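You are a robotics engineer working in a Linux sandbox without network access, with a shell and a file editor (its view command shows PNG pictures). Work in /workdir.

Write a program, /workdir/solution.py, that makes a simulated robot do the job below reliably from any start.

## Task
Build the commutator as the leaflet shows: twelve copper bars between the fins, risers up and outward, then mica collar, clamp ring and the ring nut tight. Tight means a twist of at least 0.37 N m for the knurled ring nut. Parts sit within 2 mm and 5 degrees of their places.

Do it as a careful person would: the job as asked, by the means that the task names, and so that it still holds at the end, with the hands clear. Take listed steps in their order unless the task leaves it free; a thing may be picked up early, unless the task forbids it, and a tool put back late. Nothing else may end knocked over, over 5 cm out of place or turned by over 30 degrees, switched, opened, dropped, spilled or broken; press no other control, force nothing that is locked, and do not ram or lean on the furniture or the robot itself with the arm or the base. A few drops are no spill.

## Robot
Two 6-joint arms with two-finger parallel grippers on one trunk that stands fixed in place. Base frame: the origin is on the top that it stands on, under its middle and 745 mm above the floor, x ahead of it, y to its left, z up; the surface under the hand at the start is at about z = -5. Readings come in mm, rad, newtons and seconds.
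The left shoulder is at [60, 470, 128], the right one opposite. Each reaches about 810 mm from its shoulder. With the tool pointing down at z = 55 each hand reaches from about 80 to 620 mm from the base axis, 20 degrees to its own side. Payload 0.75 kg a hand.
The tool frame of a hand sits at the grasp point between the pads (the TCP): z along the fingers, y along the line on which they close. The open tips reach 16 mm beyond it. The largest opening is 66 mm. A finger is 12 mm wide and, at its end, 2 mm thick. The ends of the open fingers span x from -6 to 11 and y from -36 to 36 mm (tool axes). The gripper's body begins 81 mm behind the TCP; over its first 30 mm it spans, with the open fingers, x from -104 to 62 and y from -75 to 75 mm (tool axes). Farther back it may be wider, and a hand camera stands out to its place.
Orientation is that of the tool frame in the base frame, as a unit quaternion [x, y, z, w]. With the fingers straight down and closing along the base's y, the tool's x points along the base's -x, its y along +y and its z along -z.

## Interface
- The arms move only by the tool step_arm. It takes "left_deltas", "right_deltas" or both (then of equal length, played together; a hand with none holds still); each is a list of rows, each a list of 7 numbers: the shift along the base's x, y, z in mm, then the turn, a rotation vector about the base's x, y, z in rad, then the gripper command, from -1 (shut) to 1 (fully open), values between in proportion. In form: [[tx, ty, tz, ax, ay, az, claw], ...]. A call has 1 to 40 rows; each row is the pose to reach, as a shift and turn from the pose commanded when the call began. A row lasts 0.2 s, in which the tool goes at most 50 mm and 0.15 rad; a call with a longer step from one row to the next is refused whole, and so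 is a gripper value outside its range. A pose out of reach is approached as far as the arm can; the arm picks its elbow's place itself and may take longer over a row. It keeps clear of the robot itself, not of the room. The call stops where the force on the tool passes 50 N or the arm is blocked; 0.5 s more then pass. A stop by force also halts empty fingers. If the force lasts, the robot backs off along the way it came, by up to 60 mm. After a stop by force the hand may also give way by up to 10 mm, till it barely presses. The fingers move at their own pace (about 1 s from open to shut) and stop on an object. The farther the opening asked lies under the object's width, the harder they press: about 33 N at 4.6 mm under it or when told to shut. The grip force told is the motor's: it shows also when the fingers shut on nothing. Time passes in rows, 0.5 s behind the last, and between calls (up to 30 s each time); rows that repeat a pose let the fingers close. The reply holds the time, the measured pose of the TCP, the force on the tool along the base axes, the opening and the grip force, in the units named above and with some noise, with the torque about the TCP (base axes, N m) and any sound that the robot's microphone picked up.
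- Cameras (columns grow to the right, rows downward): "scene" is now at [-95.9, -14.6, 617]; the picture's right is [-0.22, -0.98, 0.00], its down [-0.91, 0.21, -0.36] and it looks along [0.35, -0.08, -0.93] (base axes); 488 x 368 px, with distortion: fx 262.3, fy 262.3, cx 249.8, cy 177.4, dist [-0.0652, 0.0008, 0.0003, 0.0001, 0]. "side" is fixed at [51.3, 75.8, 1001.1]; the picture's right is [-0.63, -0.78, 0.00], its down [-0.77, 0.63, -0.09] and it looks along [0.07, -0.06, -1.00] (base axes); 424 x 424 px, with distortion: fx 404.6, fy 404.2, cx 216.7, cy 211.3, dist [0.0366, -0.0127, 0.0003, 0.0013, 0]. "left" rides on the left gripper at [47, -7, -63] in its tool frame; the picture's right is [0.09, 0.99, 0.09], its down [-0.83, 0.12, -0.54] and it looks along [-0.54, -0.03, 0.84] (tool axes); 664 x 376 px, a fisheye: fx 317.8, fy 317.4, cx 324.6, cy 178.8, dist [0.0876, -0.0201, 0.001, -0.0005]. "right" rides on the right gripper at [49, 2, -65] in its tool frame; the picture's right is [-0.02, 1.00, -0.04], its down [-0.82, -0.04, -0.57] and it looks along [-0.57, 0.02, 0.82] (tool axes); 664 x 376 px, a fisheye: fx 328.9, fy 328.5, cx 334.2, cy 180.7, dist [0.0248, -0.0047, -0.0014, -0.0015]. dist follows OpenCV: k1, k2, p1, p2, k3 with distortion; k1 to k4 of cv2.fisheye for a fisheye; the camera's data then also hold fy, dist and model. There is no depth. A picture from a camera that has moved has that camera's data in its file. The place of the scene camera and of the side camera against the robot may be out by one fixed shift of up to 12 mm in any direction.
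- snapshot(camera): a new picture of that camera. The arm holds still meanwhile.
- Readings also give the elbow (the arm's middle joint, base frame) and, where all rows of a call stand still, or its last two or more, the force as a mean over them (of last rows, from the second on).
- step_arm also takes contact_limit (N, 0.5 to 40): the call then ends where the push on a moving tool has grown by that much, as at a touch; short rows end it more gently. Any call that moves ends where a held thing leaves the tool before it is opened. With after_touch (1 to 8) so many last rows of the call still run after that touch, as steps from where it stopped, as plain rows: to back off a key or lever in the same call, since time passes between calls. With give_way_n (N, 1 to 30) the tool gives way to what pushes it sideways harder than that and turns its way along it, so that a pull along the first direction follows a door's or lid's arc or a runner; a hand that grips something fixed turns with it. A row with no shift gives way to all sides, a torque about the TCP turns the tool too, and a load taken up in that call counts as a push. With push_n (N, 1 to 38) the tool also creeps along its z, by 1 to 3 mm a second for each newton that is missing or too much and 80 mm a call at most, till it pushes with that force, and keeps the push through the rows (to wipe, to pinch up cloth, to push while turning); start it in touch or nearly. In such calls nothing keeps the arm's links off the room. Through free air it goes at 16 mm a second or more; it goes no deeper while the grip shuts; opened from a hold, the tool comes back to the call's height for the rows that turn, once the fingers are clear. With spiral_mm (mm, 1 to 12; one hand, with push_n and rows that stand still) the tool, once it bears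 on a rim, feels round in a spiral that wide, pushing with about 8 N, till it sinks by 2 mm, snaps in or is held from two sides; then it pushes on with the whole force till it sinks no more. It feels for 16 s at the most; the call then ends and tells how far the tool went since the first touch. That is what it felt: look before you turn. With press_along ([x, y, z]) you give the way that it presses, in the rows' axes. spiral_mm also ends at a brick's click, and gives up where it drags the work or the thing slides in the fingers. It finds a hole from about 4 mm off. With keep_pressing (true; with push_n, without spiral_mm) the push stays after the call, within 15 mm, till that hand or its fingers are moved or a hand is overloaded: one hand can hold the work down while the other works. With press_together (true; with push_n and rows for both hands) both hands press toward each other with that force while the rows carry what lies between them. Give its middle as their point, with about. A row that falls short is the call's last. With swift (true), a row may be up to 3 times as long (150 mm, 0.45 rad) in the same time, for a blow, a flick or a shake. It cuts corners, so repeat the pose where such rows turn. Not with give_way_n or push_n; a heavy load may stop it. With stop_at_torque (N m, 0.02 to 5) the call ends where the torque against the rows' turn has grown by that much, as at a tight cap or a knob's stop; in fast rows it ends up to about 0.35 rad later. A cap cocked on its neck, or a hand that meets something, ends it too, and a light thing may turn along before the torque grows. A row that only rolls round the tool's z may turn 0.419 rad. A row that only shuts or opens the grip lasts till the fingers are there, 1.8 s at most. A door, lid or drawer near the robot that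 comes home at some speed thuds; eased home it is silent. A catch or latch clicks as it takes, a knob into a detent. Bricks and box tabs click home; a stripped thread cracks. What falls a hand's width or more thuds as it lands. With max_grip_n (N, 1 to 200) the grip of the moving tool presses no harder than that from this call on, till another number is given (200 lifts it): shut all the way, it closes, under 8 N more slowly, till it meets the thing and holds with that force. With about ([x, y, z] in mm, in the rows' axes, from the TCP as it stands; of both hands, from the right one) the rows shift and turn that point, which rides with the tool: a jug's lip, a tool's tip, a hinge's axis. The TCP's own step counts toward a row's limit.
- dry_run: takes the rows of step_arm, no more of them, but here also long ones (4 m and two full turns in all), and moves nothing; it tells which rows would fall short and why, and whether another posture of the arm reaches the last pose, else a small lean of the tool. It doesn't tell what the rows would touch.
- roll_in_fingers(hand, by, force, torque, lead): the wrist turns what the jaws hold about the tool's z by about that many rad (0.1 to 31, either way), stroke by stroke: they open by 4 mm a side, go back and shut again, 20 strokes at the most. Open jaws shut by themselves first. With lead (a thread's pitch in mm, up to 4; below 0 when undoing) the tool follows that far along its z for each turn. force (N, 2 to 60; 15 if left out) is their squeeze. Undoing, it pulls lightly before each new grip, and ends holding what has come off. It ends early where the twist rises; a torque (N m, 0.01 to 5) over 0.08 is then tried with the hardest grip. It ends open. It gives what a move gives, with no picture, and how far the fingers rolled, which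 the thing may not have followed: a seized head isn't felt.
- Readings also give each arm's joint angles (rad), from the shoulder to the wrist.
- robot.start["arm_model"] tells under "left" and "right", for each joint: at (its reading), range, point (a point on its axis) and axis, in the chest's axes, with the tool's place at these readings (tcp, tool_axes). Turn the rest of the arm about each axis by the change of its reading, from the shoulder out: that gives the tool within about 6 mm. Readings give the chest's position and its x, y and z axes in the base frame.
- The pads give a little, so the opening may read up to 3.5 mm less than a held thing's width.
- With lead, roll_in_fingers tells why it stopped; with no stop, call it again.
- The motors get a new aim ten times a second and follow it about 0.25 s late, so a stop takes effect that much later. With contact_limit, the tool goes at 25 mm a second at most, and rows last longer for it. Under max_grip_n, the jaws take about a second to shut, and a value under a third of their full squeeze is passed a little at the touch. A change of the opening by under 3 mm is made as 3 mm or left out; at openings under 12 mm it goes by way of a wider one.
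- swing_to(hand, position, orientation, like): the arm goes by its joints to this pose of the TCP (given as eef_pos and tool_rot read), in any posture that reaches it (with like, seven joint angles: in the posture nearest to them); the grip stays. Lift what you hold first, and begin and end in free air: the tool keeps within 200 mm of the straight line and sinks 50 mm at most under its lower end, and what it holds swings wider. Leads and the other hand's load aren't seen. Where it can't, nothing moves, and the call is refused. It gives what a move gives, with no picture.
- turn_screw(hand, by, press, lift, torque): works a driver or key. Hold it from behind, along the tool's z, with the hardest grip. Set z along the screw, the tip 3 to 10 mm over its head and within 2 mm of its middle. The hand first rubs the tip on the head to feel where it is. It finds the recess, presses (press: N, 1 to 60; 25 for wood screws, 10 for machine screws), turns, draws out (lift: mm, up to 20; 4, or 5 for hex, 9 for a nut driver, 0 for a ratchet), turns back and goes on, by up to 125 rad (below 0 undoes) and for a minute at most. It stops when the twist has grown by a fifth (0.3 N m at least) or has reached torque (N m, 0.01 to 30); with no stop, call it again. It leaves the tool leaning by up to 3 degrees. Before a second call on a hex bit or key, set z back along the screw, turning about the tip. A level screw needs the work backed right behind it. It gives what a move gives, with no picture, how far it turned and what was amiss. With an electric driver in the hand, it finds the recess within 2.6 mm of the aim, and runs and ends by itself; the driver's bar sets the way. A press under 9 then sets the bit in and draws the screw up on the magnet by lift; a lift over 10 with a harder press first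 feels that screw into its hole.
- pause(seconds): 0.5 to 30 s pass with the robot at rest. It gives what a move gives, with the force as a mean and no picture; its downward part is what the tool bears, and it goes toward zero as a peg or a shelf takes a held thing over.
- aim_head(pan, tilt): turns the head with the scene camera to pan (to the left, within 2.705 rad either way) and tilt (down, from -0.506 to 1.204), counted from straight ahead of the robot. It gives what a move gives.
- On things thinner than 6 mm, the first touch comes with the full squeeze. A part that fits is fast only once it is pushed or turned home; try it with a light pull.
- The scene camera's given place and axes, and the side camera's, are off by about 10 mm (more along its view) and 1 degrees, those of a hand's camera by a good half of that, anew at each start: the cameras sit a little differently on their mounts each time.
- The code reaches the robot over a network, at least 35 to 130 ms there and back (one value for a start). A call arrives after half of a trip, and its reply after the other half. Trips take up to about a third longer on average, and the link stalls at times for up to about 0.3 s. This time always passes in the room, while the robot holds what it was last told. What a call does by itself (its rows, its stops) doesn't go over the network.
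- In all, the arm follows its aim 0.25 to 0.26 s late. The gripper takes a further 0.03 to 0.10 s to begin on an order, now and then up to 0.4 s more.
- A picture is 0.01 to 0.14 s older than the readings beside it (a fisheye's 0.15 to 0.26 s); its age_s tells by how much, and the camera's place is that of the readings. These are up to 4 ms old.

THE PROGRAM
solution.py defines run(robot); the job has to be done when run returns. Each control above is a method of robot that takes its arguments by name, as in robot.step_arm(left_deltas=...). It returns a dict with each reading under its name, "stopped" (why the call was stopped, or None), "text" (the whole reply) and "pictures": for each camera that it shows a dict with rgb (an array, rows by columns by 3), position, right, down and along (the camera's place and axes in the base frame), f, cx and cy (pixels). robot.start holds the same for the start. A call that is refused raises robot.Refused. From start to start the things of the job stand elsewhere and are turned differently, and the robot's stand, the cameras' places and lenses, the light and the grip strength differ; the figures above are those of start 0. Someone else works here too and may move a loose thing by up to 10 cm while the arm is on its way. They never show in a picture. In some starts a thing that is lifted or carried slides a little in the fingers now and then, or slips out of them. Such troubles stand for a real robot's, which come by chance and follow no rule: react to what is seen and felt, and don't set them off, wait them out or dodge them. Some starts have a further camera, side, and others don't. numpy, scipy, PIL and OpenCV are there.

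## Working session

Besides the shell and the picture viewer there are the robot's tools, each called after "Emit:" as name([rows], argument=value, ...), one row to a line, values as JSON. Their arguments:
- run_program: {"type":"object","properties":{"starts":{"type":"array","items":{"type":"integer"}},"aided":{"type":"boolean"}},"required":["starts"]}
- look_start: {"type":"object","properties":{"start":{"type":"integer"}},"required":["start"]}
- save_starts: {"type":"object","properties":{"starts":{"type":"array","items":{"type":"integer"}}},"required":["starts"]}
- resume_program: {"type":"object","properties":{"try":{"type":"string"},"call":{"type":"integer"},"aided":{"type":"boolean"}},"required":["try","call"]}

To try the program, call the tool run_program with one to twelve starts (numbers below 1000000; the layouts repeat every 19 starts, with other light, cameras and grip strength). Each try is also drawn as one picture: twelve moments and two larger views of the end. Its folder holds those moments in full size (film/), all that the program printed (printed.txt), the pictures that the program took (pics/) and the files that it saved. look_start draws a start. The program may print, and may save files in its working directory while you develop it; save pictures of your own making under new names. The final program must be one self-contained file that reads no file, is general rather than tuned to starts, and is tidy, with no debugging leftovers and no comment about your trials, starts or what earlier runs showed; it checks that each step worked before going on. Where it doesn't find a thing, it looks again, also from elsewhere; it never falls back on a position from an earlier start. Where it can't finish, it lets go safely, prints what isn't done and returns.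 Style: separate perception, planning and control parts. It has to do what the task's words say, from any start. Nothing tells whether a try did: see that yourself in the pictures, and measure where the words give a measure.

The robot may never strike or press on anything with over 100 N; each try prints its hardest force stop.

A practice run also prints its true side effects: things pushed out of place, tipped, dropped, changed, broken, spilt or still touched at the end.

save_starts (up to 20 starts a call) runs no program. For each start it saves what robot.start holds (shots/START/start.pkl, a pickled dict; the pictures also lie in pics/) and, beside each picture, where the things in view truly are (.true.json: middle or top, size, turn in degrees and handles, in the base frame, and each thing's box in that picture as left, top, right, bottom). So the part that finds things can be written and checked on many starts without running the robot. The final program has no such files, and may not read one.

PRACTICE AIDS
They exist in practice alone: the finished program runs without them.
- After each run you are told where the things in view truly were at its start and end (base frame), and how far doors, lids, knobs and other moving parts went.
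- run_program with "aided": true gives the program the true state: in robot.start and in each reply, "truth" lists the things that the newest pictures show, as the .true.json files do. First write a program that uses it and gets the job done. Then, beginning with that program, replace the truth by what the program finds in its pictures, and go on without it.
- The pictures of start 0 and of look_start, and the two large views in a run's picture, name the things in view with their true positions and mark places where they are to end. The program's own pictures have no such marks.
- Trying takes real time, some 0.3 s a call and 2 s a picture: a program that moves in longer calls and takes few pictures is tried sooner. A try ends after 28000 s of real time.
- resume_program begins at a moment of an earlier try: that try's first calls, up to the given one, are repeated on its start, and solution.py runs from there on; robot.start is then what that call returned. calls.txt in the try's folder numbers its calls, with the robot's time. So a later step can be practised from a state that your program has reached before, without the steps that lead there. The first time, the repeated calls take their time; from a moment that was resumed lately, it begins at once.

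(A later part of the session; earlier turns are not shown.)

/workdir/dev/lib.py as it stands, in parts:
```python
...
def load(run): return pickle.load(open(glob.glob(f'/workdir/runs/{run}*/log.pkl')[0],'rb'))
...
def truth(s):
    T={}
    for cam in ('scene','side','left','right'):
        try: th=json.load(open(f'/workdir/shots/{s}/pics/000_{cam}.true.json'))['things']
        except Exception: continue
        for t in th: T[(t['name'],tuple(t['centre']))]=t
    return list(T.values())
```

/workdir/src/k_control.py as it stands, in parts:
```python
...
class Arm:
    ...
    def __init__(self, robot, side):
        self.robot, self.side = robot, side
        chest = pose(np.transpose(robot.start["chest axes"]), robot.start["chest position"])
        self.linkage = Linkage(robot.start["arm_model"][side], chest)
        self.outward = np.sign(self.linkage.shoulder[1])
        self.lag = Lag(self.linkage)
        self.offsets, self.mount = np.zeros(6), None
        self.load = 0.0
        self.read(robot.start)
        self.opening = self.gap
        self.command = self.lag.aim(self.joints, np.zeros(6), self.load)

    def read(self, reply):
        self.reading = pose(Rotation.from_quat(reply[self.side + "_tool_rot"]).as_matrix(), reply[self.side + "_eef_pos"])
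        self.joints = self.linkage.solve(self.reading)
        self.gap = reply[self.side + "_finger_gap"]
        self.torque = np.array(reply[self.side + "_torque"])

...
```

```bash
cd /workdir && cat dev/e4.py dev/e5.py dev/e6.py dev/e7.py tmp/t.py
```

```text
def snap(arm):
    r=arm.robot.snapshot(camera=arm.side); v=View(r['pictures'][arm.side]); v.truth=r.get('truth')
    if arm.mount is not None:
        v.pose=arm.tool@arm.mount; v.fb=[(Fingers.solid(arm.gap),inverse(arm.mount),0.8)]
    v.n=arm.robot.n
    return v
def find(v,name,sh,exp,doubt,bl=()):
    bl=v.fb+[(s,inverse(v.pose)@T,0.5) for s,T in bl]
    f=locate(v,sh,inverse(v.pose)@exp,doubt,bl); f.world=v.pose@f.frame
    say('#%d'%v.n,'find',name,'score %.2f sight %d'%(f.score,f.sight),fr(f.world),'vs exp',tw(difference(inverse(exp)@f.world,np.eye(4))))
    LOG.append(('fit',dict(name=name,px=v.edges(sh,f.frame,bl)[2],frame=f.frame),None,v.n))
    return f
def run(robot):
    arms=[Arm(robot,s) for s in('left','right')]; L,R=arms
    cal=Calibration(arms)
    for a in arms: say('fingers',cal.see_fingers(a,View(robot.start['pictures'][a.side])))
    park={L:shift(250,360,200)@DOWN,R:shift(250,-360,200)@DOWN}
    for a in arms: a.move(park[a])
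    cal.hub=shift(262,-43,13)@turn(Z,-7*DEG); HS=Hub.shape()
    for a in arms:
        sg=1 if a is L else -1
        for yaw,tilt,z,side in ((0,0,140,0),(70,15,115,30),(160,0,115,-30),(-60,-15,115,0),(-150,10,120,20)):
            T=shift(*cal.hub[:2,3],z)@turn(Z,(yaw-60)*sg*DEG)@shift(-20,side*.5,0)@DOWN@turn(Y,tilt*DEG)@turn(X,side*.5*DEG)
            a.move(T); v=snap(a)
            f=find(v,'hub',HS.scaled(cal.scale),cal.hub,[10,10,10,.06,.06,.06]); cal.see_hub(a,f); cal.solve()
        a.move(park[a])
        say('cal',fr(cal.hub),cal.scale,np.degrees(a.offsets),tw(difference(a.mount@cal.fingers[a][0],np.eye(4))))
    k=cal.scale; HS=HS.scaled(k); BS=Bar.shape().scaled(k); BP=Bar.shape(12).scaled(k)
    T=robot.start['truth']; T=T['things'] if isinstance(T,dict) else T
    bars=[shift(*b['centre'][:2],cal.hub[2,3]-15)@turn(Z,b['yaw']*DEG)@shift(1.4,0,0) for b in T if b['name']=='copper bar']
    def hold(flip): return shift(k*(Bar.STEP+Bar.RISER)/2,0,k*Bar.HEIGHT-10)@turn(Z,flip*np.pi/2)@DOWN@shift(*-Fingers.TIP)
    placed=[]
    for a,slots in ((R,(0,1,9)),(L,(2,))):
        mine=[b for b in bars if (b[1,3]>0)==(a is L)]
        for bar,n in zip(mine,slots):
            seat=lambda: hub@turn(Z,n*30*DEG)@shift(k*Bar_SEAT)
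            Bar_SEAT=Hub.SEAT; hub=cal.hub
            flip=min((-1,1),key=lambda f:max(abs(a.joints_for(x@hold(f))[5]) for x in(bar,seat())))
            G=hold(flip); a.opening=36
            say('BAR',fr(bar),'slot',n,flip)
            a.move(shift(z=90)@bar@G,shift(z=35)@bar@G)
            bar=upright(find(snap(a),'bar',BP,bar,[5,5,5,.03,.03,.08]).world)
            a.settle(shift(z=14)@bar@G)
            bar=find(snap(a),'bar',BP,bar,[2,2,2,.02,.02,.05]).world
            a.settle(bar@G)
            find(snap(a),'bar',BP,bar,[2,2,2,.02,.02,.05])
            a.grip(0); say('gap',a.gap)
            find(snap(a),'bar',BP,bar,[2,2,2,.02,.02,.05])
            a.move(shift(z=25)@bar@G,step=8); a.move(shift(z=105)@bar@G)
            f=find(snap(a),'held',BS,a.tool@inverse(G),[1,2,2,.05,.03,.03]); G=inverse(f.world)@a.tool
            a.move(seat()@shift(8,0,90)@G,seat()@shift(8,0,56)@G)
            v=snap(a); f=find(v,'held',BS,a.tool@inverse(G),[1,2,2,.05,.03,.03]); G=inverse(f.world)@a.tool
            hub=find(v,'hub',HS,hub,[3,3,3,.02,.02,.02],[(BS,b) for b in placed+[f.world]]).world
            a.settle(seat()@shift(8,0,42)@G,1.2)
            a.settle(seat()@shift(8,0,20)@turn(Y,1*DEG)@G,1.2,step=6)
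            v=snap(a); f=find(v,'held',BS,a.tool@inverse(G),[1,2,2,.05,.03,.03],[(HS,hub)]+[(BS,b) for b in placed])
            h=find(v,'hub',HS,hub,[3,3,3,.02,.02,.02],[(BS,b) for b in placed+[f.world]]).world; hub=h
            say('rel',fr(inverse(seat())@a.tool@inverse(G)))
            a.move(seat()@shift(-3,0,20)@turn(Y,1*DEG)@G,step=4,touching=True)
            say('rel',fr(inverse(seat())@a.tool@inverse(G)))
            a.move(seat()@shift(-2,0,10)@turn(Y,1*DEG)@G,seat()@shift(0,0,-3)@G,step=4,touching=True)
            say('rel',fr(inverse(seat())@a.tool@inverse(G)))
            v=snap(a); find(v,'hub',HS,hub,[3,3,3,.02,.02,.02],[(BS,b) for b in placed+[seat()]])
            a.move(a.tool,touching=True)
            a.grip(25); say('gap',a.gap)
            a.move(shift(z=20)@a.tool,step=8); a.opening=66
            a.opening=25; a.move(seat()@shift(5,0,60)@G); a.grip(50)
            v=snap(a); hub=find(v,'hub',HS,hub,[3,3,3,.02,.02,.02],[(BS,b) for b in placed+[seat()]]).world
            find(v,'seated',BS,seat(),[2,2,2,.03,.03,.03],[(HS,hub)]+[(BS,b) for b in placed])
            placed.append(seat())
        a.move(park[a])
def snap(arm):
    r=arm.robot.snapshot(camera=arm.side); v=View(r['pictures'][arm.side]); v.truth=r.get('truth')
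    if arm.mount is not None:
        v.pose=arm.tool@arm.mount; v.fb=[(Fingers.solid(arm.gap),inverse(arm.mount),0.8)]
    v.n=arm.robot.n
    return v
def find(v,name,sh,exp,doubt,bl=()):
    bl=v.fb+[(s,inverse(v.pose)@T,0.5) for s,T in bl]
    f=locate(v,sh,inverse(v.pose)@exp,doubt,bl); f.world=v.pose@f.frame
    say('#%d'%v.n,'find',name,'score %.2f sight %d'%(f.score,f.sight),fr(f.world),'vs exp',tw(difference(inverse(exp)@f.world,np.eye(4))))
    LOG.append(('fit',dict(name=name,px=v.edges(sh,f.frame,bl)[2],frame=f.frame),None,v.n))
    return f
def run(robot):
    arms=[Arm(robot,s) for s in('left','right')]; L,R=arms
    cal=Calibration(arms)
    for a in arms: say('fingers',cal.see_fingers(a,View(robot.start['pictures'][a.side])))
    park={L:shift(250,360,200)@DOWN,R:shift(250,-360,200)@DOWN}
    for a in arms: a.move(park[a])
    cal.hub=shift(262,-43,13)@turn(Z,-7*DEG); HS=Hub.shape()
    for a in arms:
        sg=1 if a is L else -1
        for yaw,tilt,z,side in ((0,0,140,0),(100,10,115,30),(-110,10,120,20)):
            T=shift(*cal.hub[:2,3],z)@turn(Z,(yaw-60)*sg*DEG)@shift(-20,side*.5,0)@DOWN@turn(Y,tilt*DEG)@turn(X,side*.5*DEG)
            a.move(T); v=snap(a)
            f=find(v,'hub',HS.scaled(cal.scale),cal.hub,[10,10,10,.06,.06,.06]); cal.see_hub(a,f); cal.solve()
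        a.move(park[a])
        say('cal',fr(cal.hub),cal.scale,np.degrees(a.offsets),tw(difference(a.mount@cal.fingers[a][0],np.eye(4))))
    k=cal.scale; HS=HS.scaled(k); BS=Bar.shape().scaled(k); BP=Bar.shape(12).scaled(k)
    T=robot.start['truth']; T=T['things'] if isinstance(T,dict) else T
    for a,P,nm in ((L,Collar,'mica collar'),(R,ClampRing,'steel clamp ring'),(R,Nut,'knurled ring nut')):
        S=P.shape().scaled(k); t=[t for t in T if t['name']==nm][0]
        yaw=turn(Z,(-60 if a is L else 60)*DEG)
        part=shift(*t['centre'][:2],cal.hub[2,3]+Hub.TABLE*k)@yaw
        G=shift(z=k*P.HEIGHT-(10 if P is Nut else 13))@DOWN@shift(0 if P is Nut else -2,0,-16)
        a.opening=66
        a.move(shift(z=130)@part@G,shift(z=50)@part@G)
        part=upright(find(snap(a),nm,S,part,[6,6,6,.02,.02,1e-3]).world)
        a.opening=min(66,2*k*P.NECK+14)
        a.settle(shift(z=18)@part@G,1.5)
        part=upright(find(snap(a),nm,S,part,[2,2,2,.02,.02,1e-3]).world)
        a.settle(part@G,1.2); a.grip(0); say('gap',a.gap)
        a.move(shift(z=125)@part@G)
        hub=cal.hub; top=lambda:shift(*hub[:3,3])@yaw@shift(z=k*Hub.SHAFT_TOP)
        a.move(shift(z=25)@top()@shift(-70,0,0)@G)
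        v=snap(a); f=find(v,'held',S,a.tool@inverse(G),[2,2,2,.04,.04,1e-3]); G=inverse(f.world)@a.tool
        hub=find(v,'hub',HS,hub,[3,3,3,.02,.02,.02],[(S,f.world)]).world
        a.move(shift(z=25)@top()@G); a.settle(shift(z=5)@top()@G)
        v=snap(a); f=find(v,'held',S,a.tool@inverse(G),[2,2,2,.04,.04,1e-3]); G=inverse(f.world)@a.tool
        find(v,'hub',HS,hub,[3,3,3,.02,.02,.02],[(S,f.world)])
        zs={Collar:(-8,-25,-44),ClampRing:(-18,-30,-42),Nut:(-6,)}[P]
        for z in zs:
            a.move(shift(z=z)@top()@G,step=4,touching=True); say('rel',fr(inverse(top())@a.tool@inverse(G)))
        v=snap(a); f=find(v,'held',S,a.tool@inverse(G),[2,2,2,.04,.04,1e-3],[(HS,hub)]); say('seen rel',fr(inverse(top())@f.world))
        if P is Nut:
            for i in range(5):
                r=robot.roll_in_fingers(hand=a.side,by=6.28 if i<2 else 20,force=20,torque=0.5,lead=1.5); a.read(r)
                say('rel',fr(inverse(top())@a.tool@inverse(G)),a.gap,a.force,a.joints,r['time_s'],r['stopped'])
                robot.pause(seconds=0.5)
                v=snap(a); f=find(v,'nut',S,a.tool@inverse(G),[2,2,5,.04,.04,1e-3],[(HS,hub)]); say('seen rel',fr(inverse(top())@f.world))
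            a.command=a.reading; a.opening=a.gap
            for i in range(2): a.grip(a.opening); say('rel',fr(inverse(top())@a.tool@inverse(G)))
        a.grip(2*k*P.NECK+10)
        a.move(shift(z=45)@top()@G,step=10)
        f=find(snap(a),'seated',S,shift(*hub[:3,3])@yaw@shift(z=k*P.SEAT),[2,2,4,.04,.04,1e-3],[(HS,hub)])
        a.move(park[a])
def snap(arm):
    r=arm.robot.snapshot(camera=arm.side); v=View(r['pictures'][arm.side]); v.truth=r.get('truth')
    if arm.mount is not None:
        v.pose=arm.tool@arm.mount; v.fb=[(Fingers.solid(arm.gap),inverse(arm.mount),0.8)]
    v.n=arm.robot.n
    return v
def find(v,name,sh,exp,doubt,bl=()):
    bl=v.fb+[(s,inverse(v.pose)@T,0.5) for s,T in bl]
    f=locate(v,sh,inverse(v.pose)@exp,doubt,bl); f.world=v.pose@f.frame
    say('#%d'%v.n,'find',name,'score %.2f sight %d'%(f.score,f.sight),fr(f.world),'vs exp',tw(difference(inverse(exp)@f.world,np.eye(4))))
    LOG.append(('fit',dict(name=name,px=v.edges(sh,f.frame,bl)[2],frame=f.frame),None,v.n))
    return f
def run(robot):
    arms=[Arm(robot,s) for s in('left','right')]; L,R=arms
    cal=Calibration(arms)
    for a in arms: say('fingers',cal.see_fingers(a,View(robot.start['pictures'][a.side])))
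    park={L:shift(250,360,200)@DOWN,R:shift(250,-360,200)@DOWN}
    for a in arms: a.move(park[a])
    cal.hub=shift(262,-43,13)@turn(Z,-7*DEG); HS=Hub.shape()
    for a in arms:
        sg=1 if a is L else -1
        for yaw,tilt,z,side in ((0,0,140,0),(100,10,115,30),(-110,10,120,20)):
            T=shift(*cal.hub[:2,3],z)@turn(Z,(yaw-60)*sg*DEG)@shift(-20,side*.5,0)@DOWN@turn(Y,tilt*DEG)@turn(X,side*.5*DEG)
            a.move(T); v=snap(a)
            f=find(v,'hub',HS.scaled(cal.scale),cal.hub,[10,10,10,.06,.06,.06]); cal.see_hub(a,f); cal.solve()
        a.move(park[a])
        say('cal',fr(cal.hub),cal.scale,np.degrees(a.offsets),tw(difference(a.mount@cal.fingers[a][0],np.eye(4))))
    k=cal.scale; HS=HS.scaled(k); BS=Bar.shape().scaled(k); BP=Bar.shape(12).scaled(k)
    T=robot.start['truth']; T=T['things'] if isinstance(T,dict) else T
    for a,P,nm in ((L,Collar,'mica collar'),(R,ClampRing,'steel clamp ring'),(R,Nut,'knurled ring nut')):
        S=P.shape().scaled(k); t=[t for t in T if t['name']==nm][0]
        yaw=turn(Z,(-60 if a is L else 60)*DEG)
        part=shift(*t['centre'][:2],cal.hub[2,3]+Hub.TABLE*k)@yaw
        G=shift(z=k*P.HEIGHT-(10 if P is Nut else 13))@DOWN@shift(0 if P is Nut else -2,0,-16)
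        a.opening=66
        a.move(shift(z=130)@part@G,shift(z=50)@part@G)
        part=upright(find(snap(a),nm,S,part,[6,6,6,.02,.02,1e-3]).world)
        a.opening=min(66,2*k*P.NECK+14)
        a.settle(shift(z=18)@part@G,1.5)
        part=upright(find(snap(a),nm,S,part,[2,2,2,.02,.02,1e-3]).world)
        a.settle(part@G,1.2); a.grip(0); say('gap',a.gap)
        a.move(shift(z=125)@part@G)
        hub=cal.hub; top=lambda:shift(*hub[:3,3])@yaw@shift(z=k*Hub.SHAFT_TOP)
        a.move(shift(z=25)@top()@shift(-70,0,0)@G)
        v=snap(a); f=find(v,'held',S,a.tool@inverse(G),[2,2,2,.04,.04,1e-3]); G=inverse(f.world)@a.tool
        hub=find(v,'hub',HS,hub,[3,3,3,.02,.02,.02],[(S,f.world)]).world
        a.move(shift(z=25)@top()@G); a.settle(shift(z=5)@top()@G)
        v=snap(a); f=find(v,'held',S,a.tool@inverse(G),[2,2,2,.04,.04,1e-3]); G=inverse(f.world)@a.tool
        find(v,'hub',HS,hub,[3,3,3,.02,.02,.02],[(S,f.world)])
        zs={Collar:(-8,-25,-44),ClampRing:(-18,-30,-42),Nut:(-6,)}[P]
        for z in zs:
            a.move(shift(z=z)@top()@G,step=4,touching=True); say('rel',fr(inverse(top())@a.tool@inverse(G)))
        v=snap(a); f=find(v,'held',S,a.tool@inverse(G),[2,2,2,.04,.04,1e-3],[(HS,hub)]); say('seen rel',fr(inverse(top())@f.world))
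        if P is Nut:
            for z in (-12,-16):
                a.move(shift(z=z)@top()@G,step=4,touching=True); say('rel',fr(inverse(top())@a.tool@inverse(G)))
            a.move(a.tool,touching=True)
            def rolled(T,q5): return T@turn(Z,q5-a.joints_for(T)[5])
            def tq(): return robot.last['right_torque'][2]
            nut=a.tool@inverse(G); done=False
            for i in range(12):
                a.grip(2*k*P.NECK+12)
                G=shift(z=k*P.HEIGHT-9)@DOWN@shift(0,0,-16)
                a.move(rolled(shift(*hub[:2,3],nut[2,3])@G,-2.6))
                v=snap(a); nut=find(v,'nut',S,shift(*hub[:2,3],nut[2,3]),[2,2,3,.04,.04,1e-3],[(HS,hub)]).world; say('seen rel',fr(inverse(top())@nut))
                a.settle(rolled(shift(*nut[:3,3])@G,-2.5),1.2,tries=2)
                if done: break
                a.opening=0; a.play([a.command]*6,max_grip_n=12); say('gap',a.gap,robot.last['right_grip_force'])
                try:
                    for j in range(2):
                        a.play([a.command@turn(Z,.13*(n+1)) for n in range(20)],stop_at_torque=0.25)
                        say('tq',tq(),a.force,a.gap,'lag',tw(difference(a.command,a.reading)),'rel',fr(inverse(top())@a.tool@inverse(G)))
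                except Trouble as e: say('stop',a.joints[5],tq(),tw(difference(a.command,a.reading))); done=True; a.move(a.tool,touching=True)
                nut=a.tool@inverse(G)
            a.opening=0; a.play([a.command]*6,max_grip_n=200); say('gap',a.gap,robot.last['right_grip_force'])
            for i in range(40):
                a.play([a.command@turn(Z,1*DEG)]*3); say('tq',tq(),np.degrees(a.joints[5]).round(2),tw(difference(a.command,a.reading))[5])
                if abs(tq())>0.75: break
            a.move(a.tool,touching=True)
        a.grip(2*k*P.NECK+10)
        a.move(shift(z=45)@top()@G,step=10)
        f=find(snap(a),'seated',S,shift(*hub[:3,3])@yaw@shift(z=k*P.SEAT),[2,2,4,.04,.04,1e-3],[(HS,hub)])
        a.move(park[a])
REPLAY=('008',90)
def run(robot):
    arms=[Arm(robot,s) for s in('left','right')]; L,R=arms
    def snap(a,tag):
        r=robot.snapshot(camera=a.side); LOG.append(('view',dict(side=a.side,joints=a.joints,gap=a.gap,tag=tag),None,robot.n))
    def at(a,x,y,z): return shift(x,y*a.outward,z)@turn(Z,-a.outward*np.pi/2)@DOWN
    for a in arms: a.move(at(a,260,370,200))
    robot.snapshot(camera='scene')
    for a in arms:
        for y in (370,250,130,10): a.move(at(a,260,y,200)); snap(a,'survey')
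        if a is L and abs(robot.start['left_eef_pos'][0]-266)<3:
            a.move(shift(230,20,200)@turn(Z,180*DEG)@DOWN@turn(Y,-25*DEG)); snap(a,'mast')
            a.move(shift(30,230,200)@turn(Z,-100*DEG)@DOWN@turn(Y,-35*DEG)); snap(a,'mast')
            for yaw in (0,-90,-180,90):
                for z in (60,160):
                    T=[shift(200*s,90*s,z)@turn(Z,yaw*DEG)@DOWN for s in np.linspace(1,0.1,19)]
                    robot.dry_run(left_deltas=[difference(t,a.command).tolist()+[1] for t in T])
        a.move(at(a,260,370,200))
exec(open('/workdir/dev/lib.py').read())
def calibrate(cal,V):
    tiles=grid((X,240,30),(Y,420,30),(Z,12,12))+[270,0,17]; C=[]; S=Hub.turned_parts(); HS=Hub.shape()
    for v in V:
        ok=(v.share(v.clear,tiles[:,None]+S.points[::20])>0.7)&(length(tiles-v.camera[:3,3])<400)
        C+=[(a,T,v) for a,T in distinct(v.scan(S,[np.eye(4)],tiles[ok]),30)[:1]]
    f=max([v.find(HS,T,[7,7,7,.07,.07,.4]) for a,T,v in sorted(C,key=lambda c:-c[0])[:3]],key=lambda f:f.score)
    cal.hub=upright(f.place)
    for v in sorted(V,key=lambda v:length(v.camera[:3,3]-cal.hub[:3,3])):
        if v.share(v.clear,apply(cal.hub,S.points)[None])[0]<.6: continue
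        f=v.find(HS.scaled(cal.scale),cal.hub,[16,16,16,.07,.07,.06])
        print('  hub',v.n,round(f.score,2),round(f.sight),end=';')
        if f.score>.55: cal.see_hub(v.arm,f); cal.sightings[-1]=(v.arm,v.joints)+cal.sightings[-1][2:]; cal.solve()
    print('\n  ',cal.hub[:3,3],cal.scale,[np.degrees(a.offsets).round(1) for a in cal.arms])
for s in (6,24,33,31,30,19):
    st,cal,V=survey(f'010_start{s}'); t=time.time(); TR=truth(s); print('START',s,'bar h',TR[0]['size'])
    calibrate(cal,V); k=cal.scale; table=cal.hub[2,3]+Hub.TABLE*k
    for P,nm in ((Collar,'mica'),(ClampRing,'steel'),(Nut,'knur'),(Bar,'copper')):
        t=time.time()
        S=(P.shape(12) if P is Bar else P.shape()).scaled(k); C=[]
        tiles=grid((X,270,30),(Y,450,30))+[270,0,table+(6 if P is Bar else 0)]
        att=[turn(Z,a*15*DEG) for a in range(24)] if P is Bar else [np.eye(4)]
        for v in V:
            ok=(v.share(v.clear,tiles[:,None]+S.points[::10])>0.4)&(length(tiles-v.camera[:3,3])<400)&(length(tiles-cal.hub[:3,3])>70)
            if P is Bar: ok&=v.share(v.copper,tiles[:,None]+grid((X,15,5),(Y,15,5),(Z,15,15))+30*Z)>0.03
            C+=distinct(v.scan(S,att,tiles[ok]),20)[:10 if P is Bar else 2]
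        R=[]
        for a,T in distinct(C,15)[:22 if P is Bar else 4]:
            fs=[]
            for v in V:
                if v.share(v.clear,apply(T,S.points)[None])[0]>.7 and length(T[:3,3]-v.camera[:3,3])<450:
                    f=v.find(S,T,[2,2,2,.02,.02,.1 if P is Bar else 1e-3]); fs.append((round(f.score,2),round(f.sight),round(float(v.share(v.copper,apply(f.place,grid((Z,15,3),(Y,4,4))+[-3,0,30])[None])[0]),1)))
            tt=min([t for t in TR if t['name'].startswith(nm)],key=lambda t:length(t['centre'][:2]-T[:2,3]))
            d=length(tt['centre'][:2]-T[:2,3])
            if s in(24,31) or (P is not Bar and len(R)<2): print('   ',nm,'%.3f'%a,'d %3.0f'%d,'dyaw %4.0f'%(wrapped(heading(T)-tt['yaw']*DEG)/DEG) if P is Bar else '',' '.join('%.2f/%d/%.1f'%f for f in fs))
            R.append(d<15)
        if P is Bar: print('   t',round(time.time()-t,1),''.join('+' if r else '-' for r in R))
```

View /workdir/start0/pics/000_scene.png

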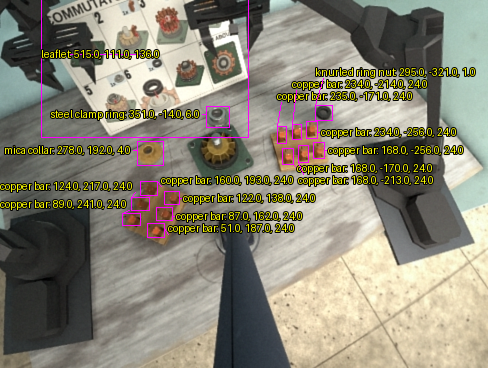

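View /workdir/start0/pics/000_side.png

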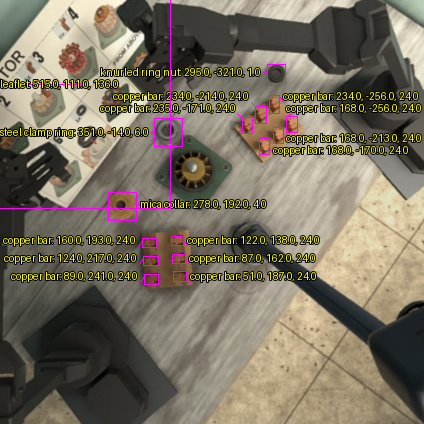

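```bash
cd /workdir && cat > tmp/t3.py <<'E'
exec(open('/workdir/dev/lib.py').read())
for s in range(19):
    T=truth(s)+truth(s+19)
    B=np.array([t['centre'][:2]+[t['yaw']] for t in T if t['name']=='copper bar'])
    o='%2d'%s
    for m in (B[:,1]>0,B[:,1]<0):
        b=B[m]; o+=' | x%d..%d y%d..%d yaw %s'%(b[:,0].min(),b[:,0].max(),b[:,1].min(),b[:,1].max(),sorted(set((b[:,2]/20).round().astype(int)*20))[::3].__repr__().replace('np.int64',''))
    for nm in('mica','steel','knur','leaf'):
        t=[t for t in T if t['name'].startswith(nm)]
        o+=' %s %s'%(nm,np.round(t[0]['centre'][:2]).astype(int) if t else None)
    o+=' %s %s'%(t[0].get('yaw'),t[0]['size'])
    print(o)
print(set(t['name'] for s in range(38) for t in truth(s)))
st=pickle.load(open('shots/0/start.pkl','rb')); print(st['arm_model']['left']); print(st.keys())
E
python tmp/t3.py
```

```text
 0 | x51..161 y138..241 yaw [(40)] | x168..235 y-256..-170 yaw [(0)] mica [278 192] steel [351 -14] knur [ 295 -321] leaf [515 111] -75.0 [449.0, 206.0, 283.0]
 1 | x115..202 y130..231 yaw [(0)] | x130..223 y-258..-153 yaw [(-20)] mica [307 101] steel [ 311 -186] knur [ 402 -323] leaf [518 -31] -87.0 [447.0, 205.0, 283.0]Traceback (most recent call last):
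  File "/workdir/tmp/t3.py", line 11, in <module>
    o+=' %s %s'%(t[0].get('yaw'),t[0]['size'])
                 ~^^^
IndexError: list index out of range
```

```bash
cd /workdir && cat > tmp/m.py <<'E'
import cv2,numpy as np,pickle
ims=[]
for s in (3,9,10,11,12,13,14,15,17):
    st=pickle.load(open(f'/workdir/shots/{s}/start.pkl','rb')); im=st['pictures']['scene']['rgb'][:300,:,::-1].copy(); cv2.putText(im,str(s),(4,290),0,0.7,(0,255,255),2); ims.append(im)
cv2.imwrite('/workdir/tmp/a.png',np.vstack([np.hstack(ims[i:i+3]) for i in (0,3,6)]))
E
python tmp/m.py
```

```text
(no output)
```

View /workdir/tmp/a.png

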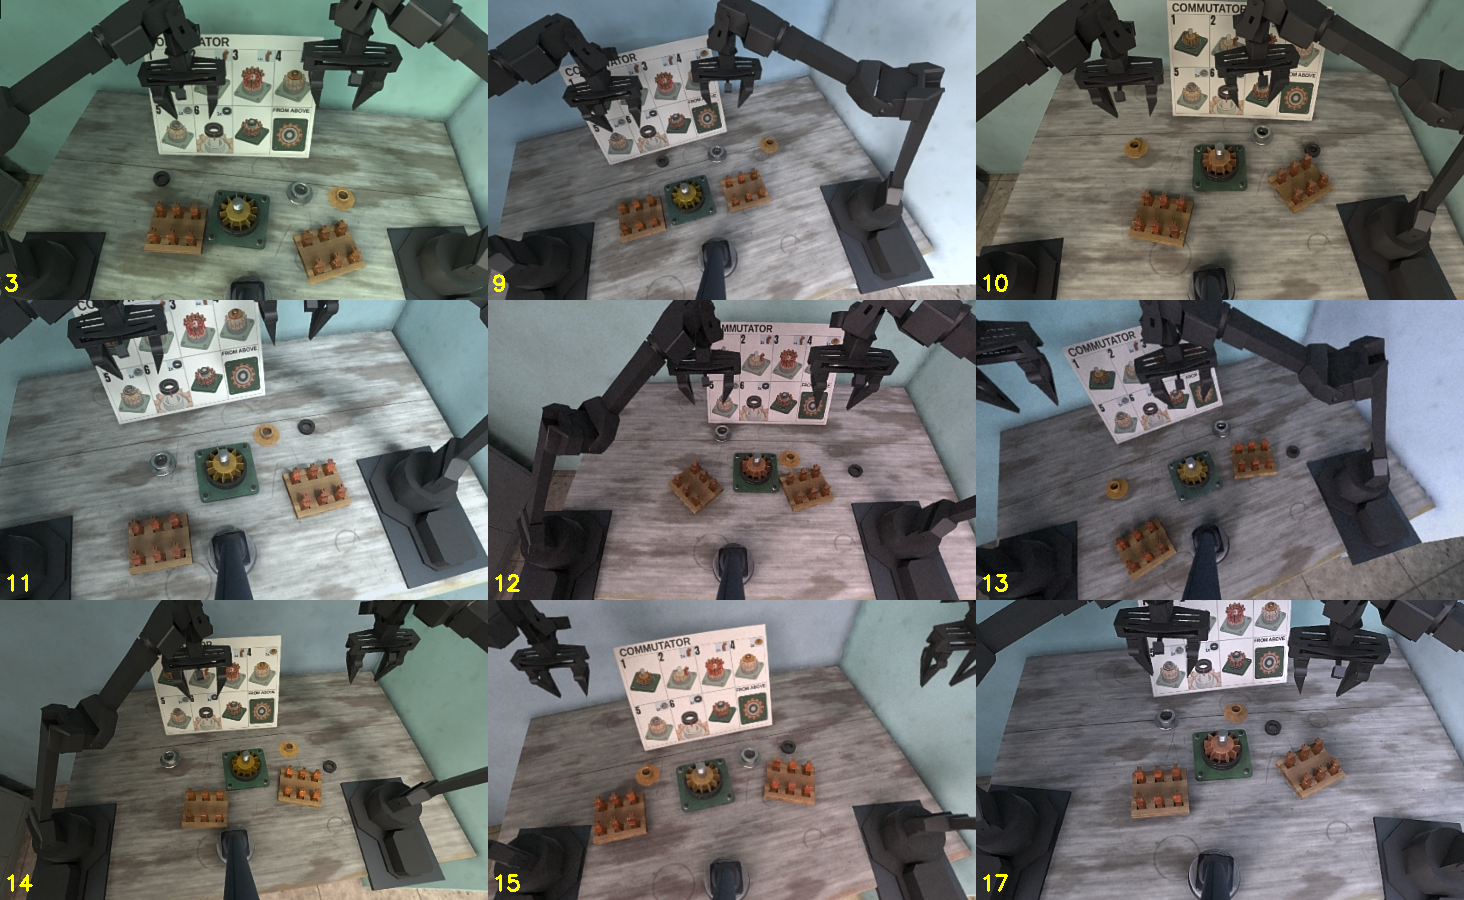

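```bash
cd /workdir && sed -i "s/    o+=' %s %s'%(t\[0\].get('yaw'),t\[0\]\['size'\])/    if t: o+=' %s'%(t[0].get('yaw'))/" tmp/t3.py && python tmp/t3.py
```

```text
 0 | x51..161 y138..241 yaw [(40)] | x168..235 y-256..-170 yaw [(0)] mica [278 192] steel [351 -14] knur [ 295 -321] leaf [515 111] -75.0
 1 | x115..202 y130..231 yaw [(0)] | x130..223 y-258..-153 yaw [(-20)] mica [307 101] steel [ 311 -186] knur [ 402 -323] leaf [518 -31] -87.0
 2 | x200..299 y111..219 yaw [(20)] | x116..186 y-255..-166 yaw [(0)] mica [383  86] steel [ 326 -191] knur [ 262 -315] leaf None
 3 | x141..216 y128..221 yaw [(0)] | x69..159 y-247..-143 yaw [(20)] mica [ 259 -259] steel [ 276 -145] knur [326 240] leaf [506  34] -93.0
 4 | x212..288 y47..139 yaw [(0)] | x241..324 y-248..-151 yaw [(-20)] mica [ 416 -224] steel [403  94] knur [ 382 -355] leaf None
 5 | x154..228 y94..187 yaw [(-20)] | x190..265 y-296..-203 yaw [(-20)] mica [419 152] steel [ 391 -250] knur [ 495 -300] leaf None
 6 | x164..236 y86..177 yaw [(0)] | x151..258 y-317..-204 yaw [(-40)] mica [351 177] steel [ 378 -147] knur [ 344 -287] leaf [ 562 -106] -100.0
 7 | x185..273 y96..198 yaw [(-20)] | x154..236 y-261..-164 yaw [(0)] mica [ 313 -197] steel [379  50] knur [ 294 -288] leaf None
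 8 | x151..228 y157..252 yaw [(0)] | x171..252 y-237..-140 yaw [(0)] mica [ 406 -244] steel [328 237] knur [ 348 -181] leaf None
 9 | x121..198 y166..260 yaw [(0)] | x157..235 y-161..-67 yaw [(0)] mica [ 363 -240] steel [353 -47] knur [353 145] leaf [510 134] -80.0
10 | x143..237 y48..156 yaw [(-20)] | x193..293 y-331..-221 yaw [(20)] mica [428 177] steel [ 424 -208] knur [ 348 -349] leaf None
11 | x28..98 y110..199 yaw [(-20)] | x78..150 y-275..-184 yaw [(0)] mica [ 292 -150] steel [262 132] knur [ 292 -263] leaf [514  33] -88.0
12 | x184..292 y54..161 yaw [(-40)] | x181..267 y-278..-178 yaw [(20)] mica [ 335 -196] steel [448  29] knur [ 281 -405] leaf None
13 | x-3..87 y121..222 yaw [(0)] | x188..265 y-242..-149 yaw [(0)] mica [242 239] steel [ 370 -130] knur [ 217 -334] leaf None
14 | x89..164 y32..124 yaw [(0)] | x126..212 y-274..-174 yaw [(-20)] mica [ 317 -218] steel [316 196] knur [ 231 -342] leaf [511  10] -91.0
15 | x145..228 y231..331 yaw [(0)] | x214..304 y-251..-147 yaw [(-20)] mica [316 218] steel [351 -91] knur [ 380 -219] leaf None
16 | x189..272 y109..205 yaw [(-20)] | x165..270 y-251..-147 yaw [(40)] mica [387 143] steel [ 397 -149] knur [ 421 -246] leaf None
17 | x148..228 y96..192 yaw [(0)] | x233..335 y-268..-160 yaw [(20)] mica [447 -24] steel [405 162] knur [ 402 -126] leaf None
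18 | x244..335 y138..242 yaw [(-20)] | x136..238 y-272..-162 yaw [(-20)] mica [412 108] steel [ 400 -151] knur [ 390 -247] leaf [587 -58] -102.0
{'mica collar', 'copper bar', 'steel clamp ring', 'leaflet', 'pocket block', 'knurled ring nut'}
{'at': [0.67021, -0.02897, 0.0, 1.54549, 0.00017, 1.64637, 0.66584], 'range': [[-3.05433, 3.05433], [-1.81514, 1.22173], [0.0, 0.0], [0.03491, 3.10669], [-3.05433, 3.05433], [-1.8326, 2.19911], [-3.05433, 3.05433]], 'point': [[60.0, 470.0, -48.0], [60.0, 470.0, 0.0], [60.0, 470.0, 0.0], [99.8, 438.4, 301.6], [256.3, 314.4, 312.5], [334.6, 252.3, 317.9], [332.8, 253.7, 213.2]], 'axis': [[0.0, 0.0, -1.0], [0.6212, 0.7836, 0.0], [0.0, 0.0, 0.0], [0.6212, 0.7836, 0.0], [-0.7825, 0.6203, -0.0542], [0.6212, 0.7836, -0.0001], [0.0168, -0.0131, 0.9998]], 'slides': [False, False, False, False, False, False, False], 'tcp': [331.3, 254.9, 118.2], 'tool_axes': [[-0.9999, 0.0036, 0.016], [0.0038, 0.9999, 0.0131], [-0.016, 0.0131, -0.9998]]}
dict_keys(['stopped', 'text', 'time_s', 'left_eef_pos', 'left_tool_rot', 'left_wrist_force', 'left_torque', 'left_finger_gap', 'left_grip_force', 'left_joint angles', 'left_elbow', 'right_eef_pos', 'right_tool_rot', 'right_wrist_force', 'right_torque', 'right_finger_gap', 'right_grip_force', 'right_joint angles', 'right_elbow', 'chest position', 'chest axes', 'head pan, tilt', 'pictures', 'arm_model'])
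```

```bash
cd /workdir && python - <<'E'
exec(open('/workdir/dev/lib.py').read())
print([ (s,t) for s in range(38) for t in truth(s) if t['name']=='pocket block'][:2])
import pickle
for s in range(0,19):
    st=pickle.load(open(f'shots/{s}/start.pkl','rb')); print(s,st['left_eef_pos'],st['right_eef_pos'],np.round(st['pictures']['scene']['position']),'side' in st['pictures'])
E
grep -h -i "dry_run\|reach\|short" runs/010*/say.txt | cut -c1-420 | head -8; tail -22 runs/009_start6/say.txt | cut -c1-260; ls runs/009_start6
```

```text
[(2, {'name': 'pocket block', 'centre': [245.0, 163.0, 6.0], 'size': [137.0, 118.0, 18.0], 'yaw': -66.0, 'tilt': 0, 'foot_top_z': [-2.0, 15.0], 'box': [483, -145, 665, 67]}), (4, {'name': 'pocket block', 'centre': [245.0, 92.0, 6.0], 'size': [132.0, 113.0, 17.0], 'yaw': -83.0, 'tilt': 0, 'foot_top_z': [-3.0, 14.0], 'box': [544, -100, 701, 62]})]
0 [331.3, 254.8, 246.2] [343.6, -72.4, 243.8] [-96. -15. 617.] True
1 [315.3, 161.2, 264.3] [343.4, -74.5, 241.9] [-83.  -4. 626.] True
2 [302.2, 184.7, 282.5] [332.1, -117.4, 270.1] [-75. -25. 637.] True
3 [335.0, 111.5, 247.3] [309.2, -171.5, 295.8] [-79.  -2. 629.] True
4 [344.8, 74.5, 245.8] [350.5, -282.5, 276.8] [-77.  -6. 631.] True
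5 [321.3, 147.9, 252.2] [324.7, -138.0, 275.8] [-79. -32. 635.] True
6 [266.0, 114.5, 288.9] [322.7, -140.8, 244.8] [-82. -12. 627.] True
7 [331.8, 120.6, 244.7] [306.4, -175.9, 284.1] [-80.  -6. 628.] True
8 [274.8, 91.0, 284.0] [328.1, -127.7, 243.7] [-89. -12. 621.] True
9 [309.1, 171.4, 244.3] [339.3, -91.6, 242.3] [-86. -14. 624.] True
10 [331.5, 121.6, 250.8] [327.1, -130.7, 251.5] [-82. -11. 626.] True
11 [334.6, 112.3, 243.2] [304.2, -180.6, 293.6] [-92. -14. 620.] True
12 [349.6, 48.6, 242.6] [278.1, -219.3, 291.3] [-83.  -1. 625.] True
13 [267.8, 232.4, 325.0] [284.3, -34.4, 242.6] [-94. -18. 619.] True
14 [349.7, 45.3, 240.3] [345.9, -365.5, 265.8] [-89.  -7. 620.] True
15 [413.1, 346.0, 254.5] [300.2, -469.8, 324.4] [-79.  -6. 629.] True
16 [294.0, 197.9, 310.3] [268.0, -104.4, 286.1] [-80.  -2. 628.] True
17 [332.8, 120.4, 242.6] [311.0, -166.5, 242.8] [-88.   6. 621.] True
18 [305.7, 178.2, 243.1] [342.9, -76.1, 241.6] [-93. -19. 619.] True
   #21 dry_run ["left hand would fall short: row 15, 16, 17, 18, 19 (row 15: the arm would meet the robot's body; short by 4.0 mm and 0.0 rad; no clear posture reaches the last pose from here)"]
   #22 dry_run ["left hand would fall short: row 19 (row 19: the arm would meet the robot's body; short by 12.0 mm and 0.0 rad; no clear posture reaches the last pose from here; it does with the tool turned by [-0.262, 0.0, 0.0] rad about the base axes)"]
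   #23 dry_run ["left hand would fall short: row 13, 14, 15, 16, 17, 18, 19 (row 13: the arm would meet the robot's body; short by 5.0 mm and 0.0 rad; no clear posture reaches the last pose from here)"]
   #24 dry_run ["left hand would fall short: row 17, 18, 19 (row 17: the arm would meet the robot's body; short by 11.0 mm and 0.0 rad; no clear posture reaches the last pose from here)"]
   #25 dry_run ["left hand would fall short: row 13, 14, 15, 16, 17, 18, 19 (row 13: the arm would meet the robot's body; short by 11.0 mm and 0.0 rad; no clear posture reaches the last pose from here)"]
   #26 dry_run ["left hand would fall short: row 15, 16, 17, 18, 19 (row 15: the arm would meet the robot's body; short by 10.0 mm and 0.0 rad; no clear posture reaches the last pose from here; it does with the tool turned by [-0.524, 0.0, 0.0] rad about the base axes)"]
   #27 dry_run ['left hand would fall short: row 1, 2, 3, 4, 5, 6, 7, 8, 9, 10, 11, 12, 13, 14, 15, 16, 17, 18, 19 (row 1: joint 6 at its end (1 is at the shoulder); short by 50.0 mm and 0.559 rad; no clear posture reaches the last pose from here)']
   #28 dry_run ['left hand would fall short: row 1, 2, 3, 4, 5, 6, 7, 8, 9, 10, 11, 12, 13, 14, 15, 16, 17, 18, 19 (row 1: joint 6 at its end (1 is at the shoulder); short by 39.0 mm and 0.506 rad; no clear posture reaches the last pose from here)']
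tq 0.1 -121.04 -1.5
tq 0.11 -119.95 -1.4
tq 0.1 -118.68 -1.1
tq 0.1 -118.11 -1.6
tq 0.09 -116.9 -1.3
tq 0.14 -116.21 -1.6
tq 0.09 -114.95 -1.4
tq 0.14 -113.95 -1.3
tq 0.09 -113.18 -1.5
tq 0.13 -111.78 -1.2
tq 0.1 -111.32 -1.7
tq 0.13 -110.15 -1.5
tq 0.11 -109.24 -1.5
tq 0.12 -108.12 -1.4
tq 0.11 -107.01 -1.3
tq 0.12 -106.08 -1.4
tq 0.12 -105.24 -1.5
tq 0.12 -104.25 -1.5
   #216 r move [263.5 -42.  108.6] left [  2.2  -2.3 -13.7  -0.3  -1.5   0.1] F [-3.2 -6.7 -3.2] gap 0.0 Tz -0.14 T
   #219 r move [266.7 -46.1 155.5] left [ -1.1  -3.5 -15.3  -3.9  -0.1  -0.1] F [-2.9 -6.8 -1.2] gap 57.1 Tz 0.11 
#220 find seated score 0.66 sight 139 [266.2 -47.4  73.2  -1.5  -2.2  60. ] vs exp [-1.3 -0.2  0.2 -0.2 -2.6 -0. ]
   #221 r move [ 250. -360.  200.] left [ 0.6 -4.1 -4.9 -1.8  1.8  0.8] F [4.3 3.  3.4] gap 57.1 Tz 0.12 
calls.txt
film
film.png
log.pkl
pics
printed.txt
say.txt
solution.py
```

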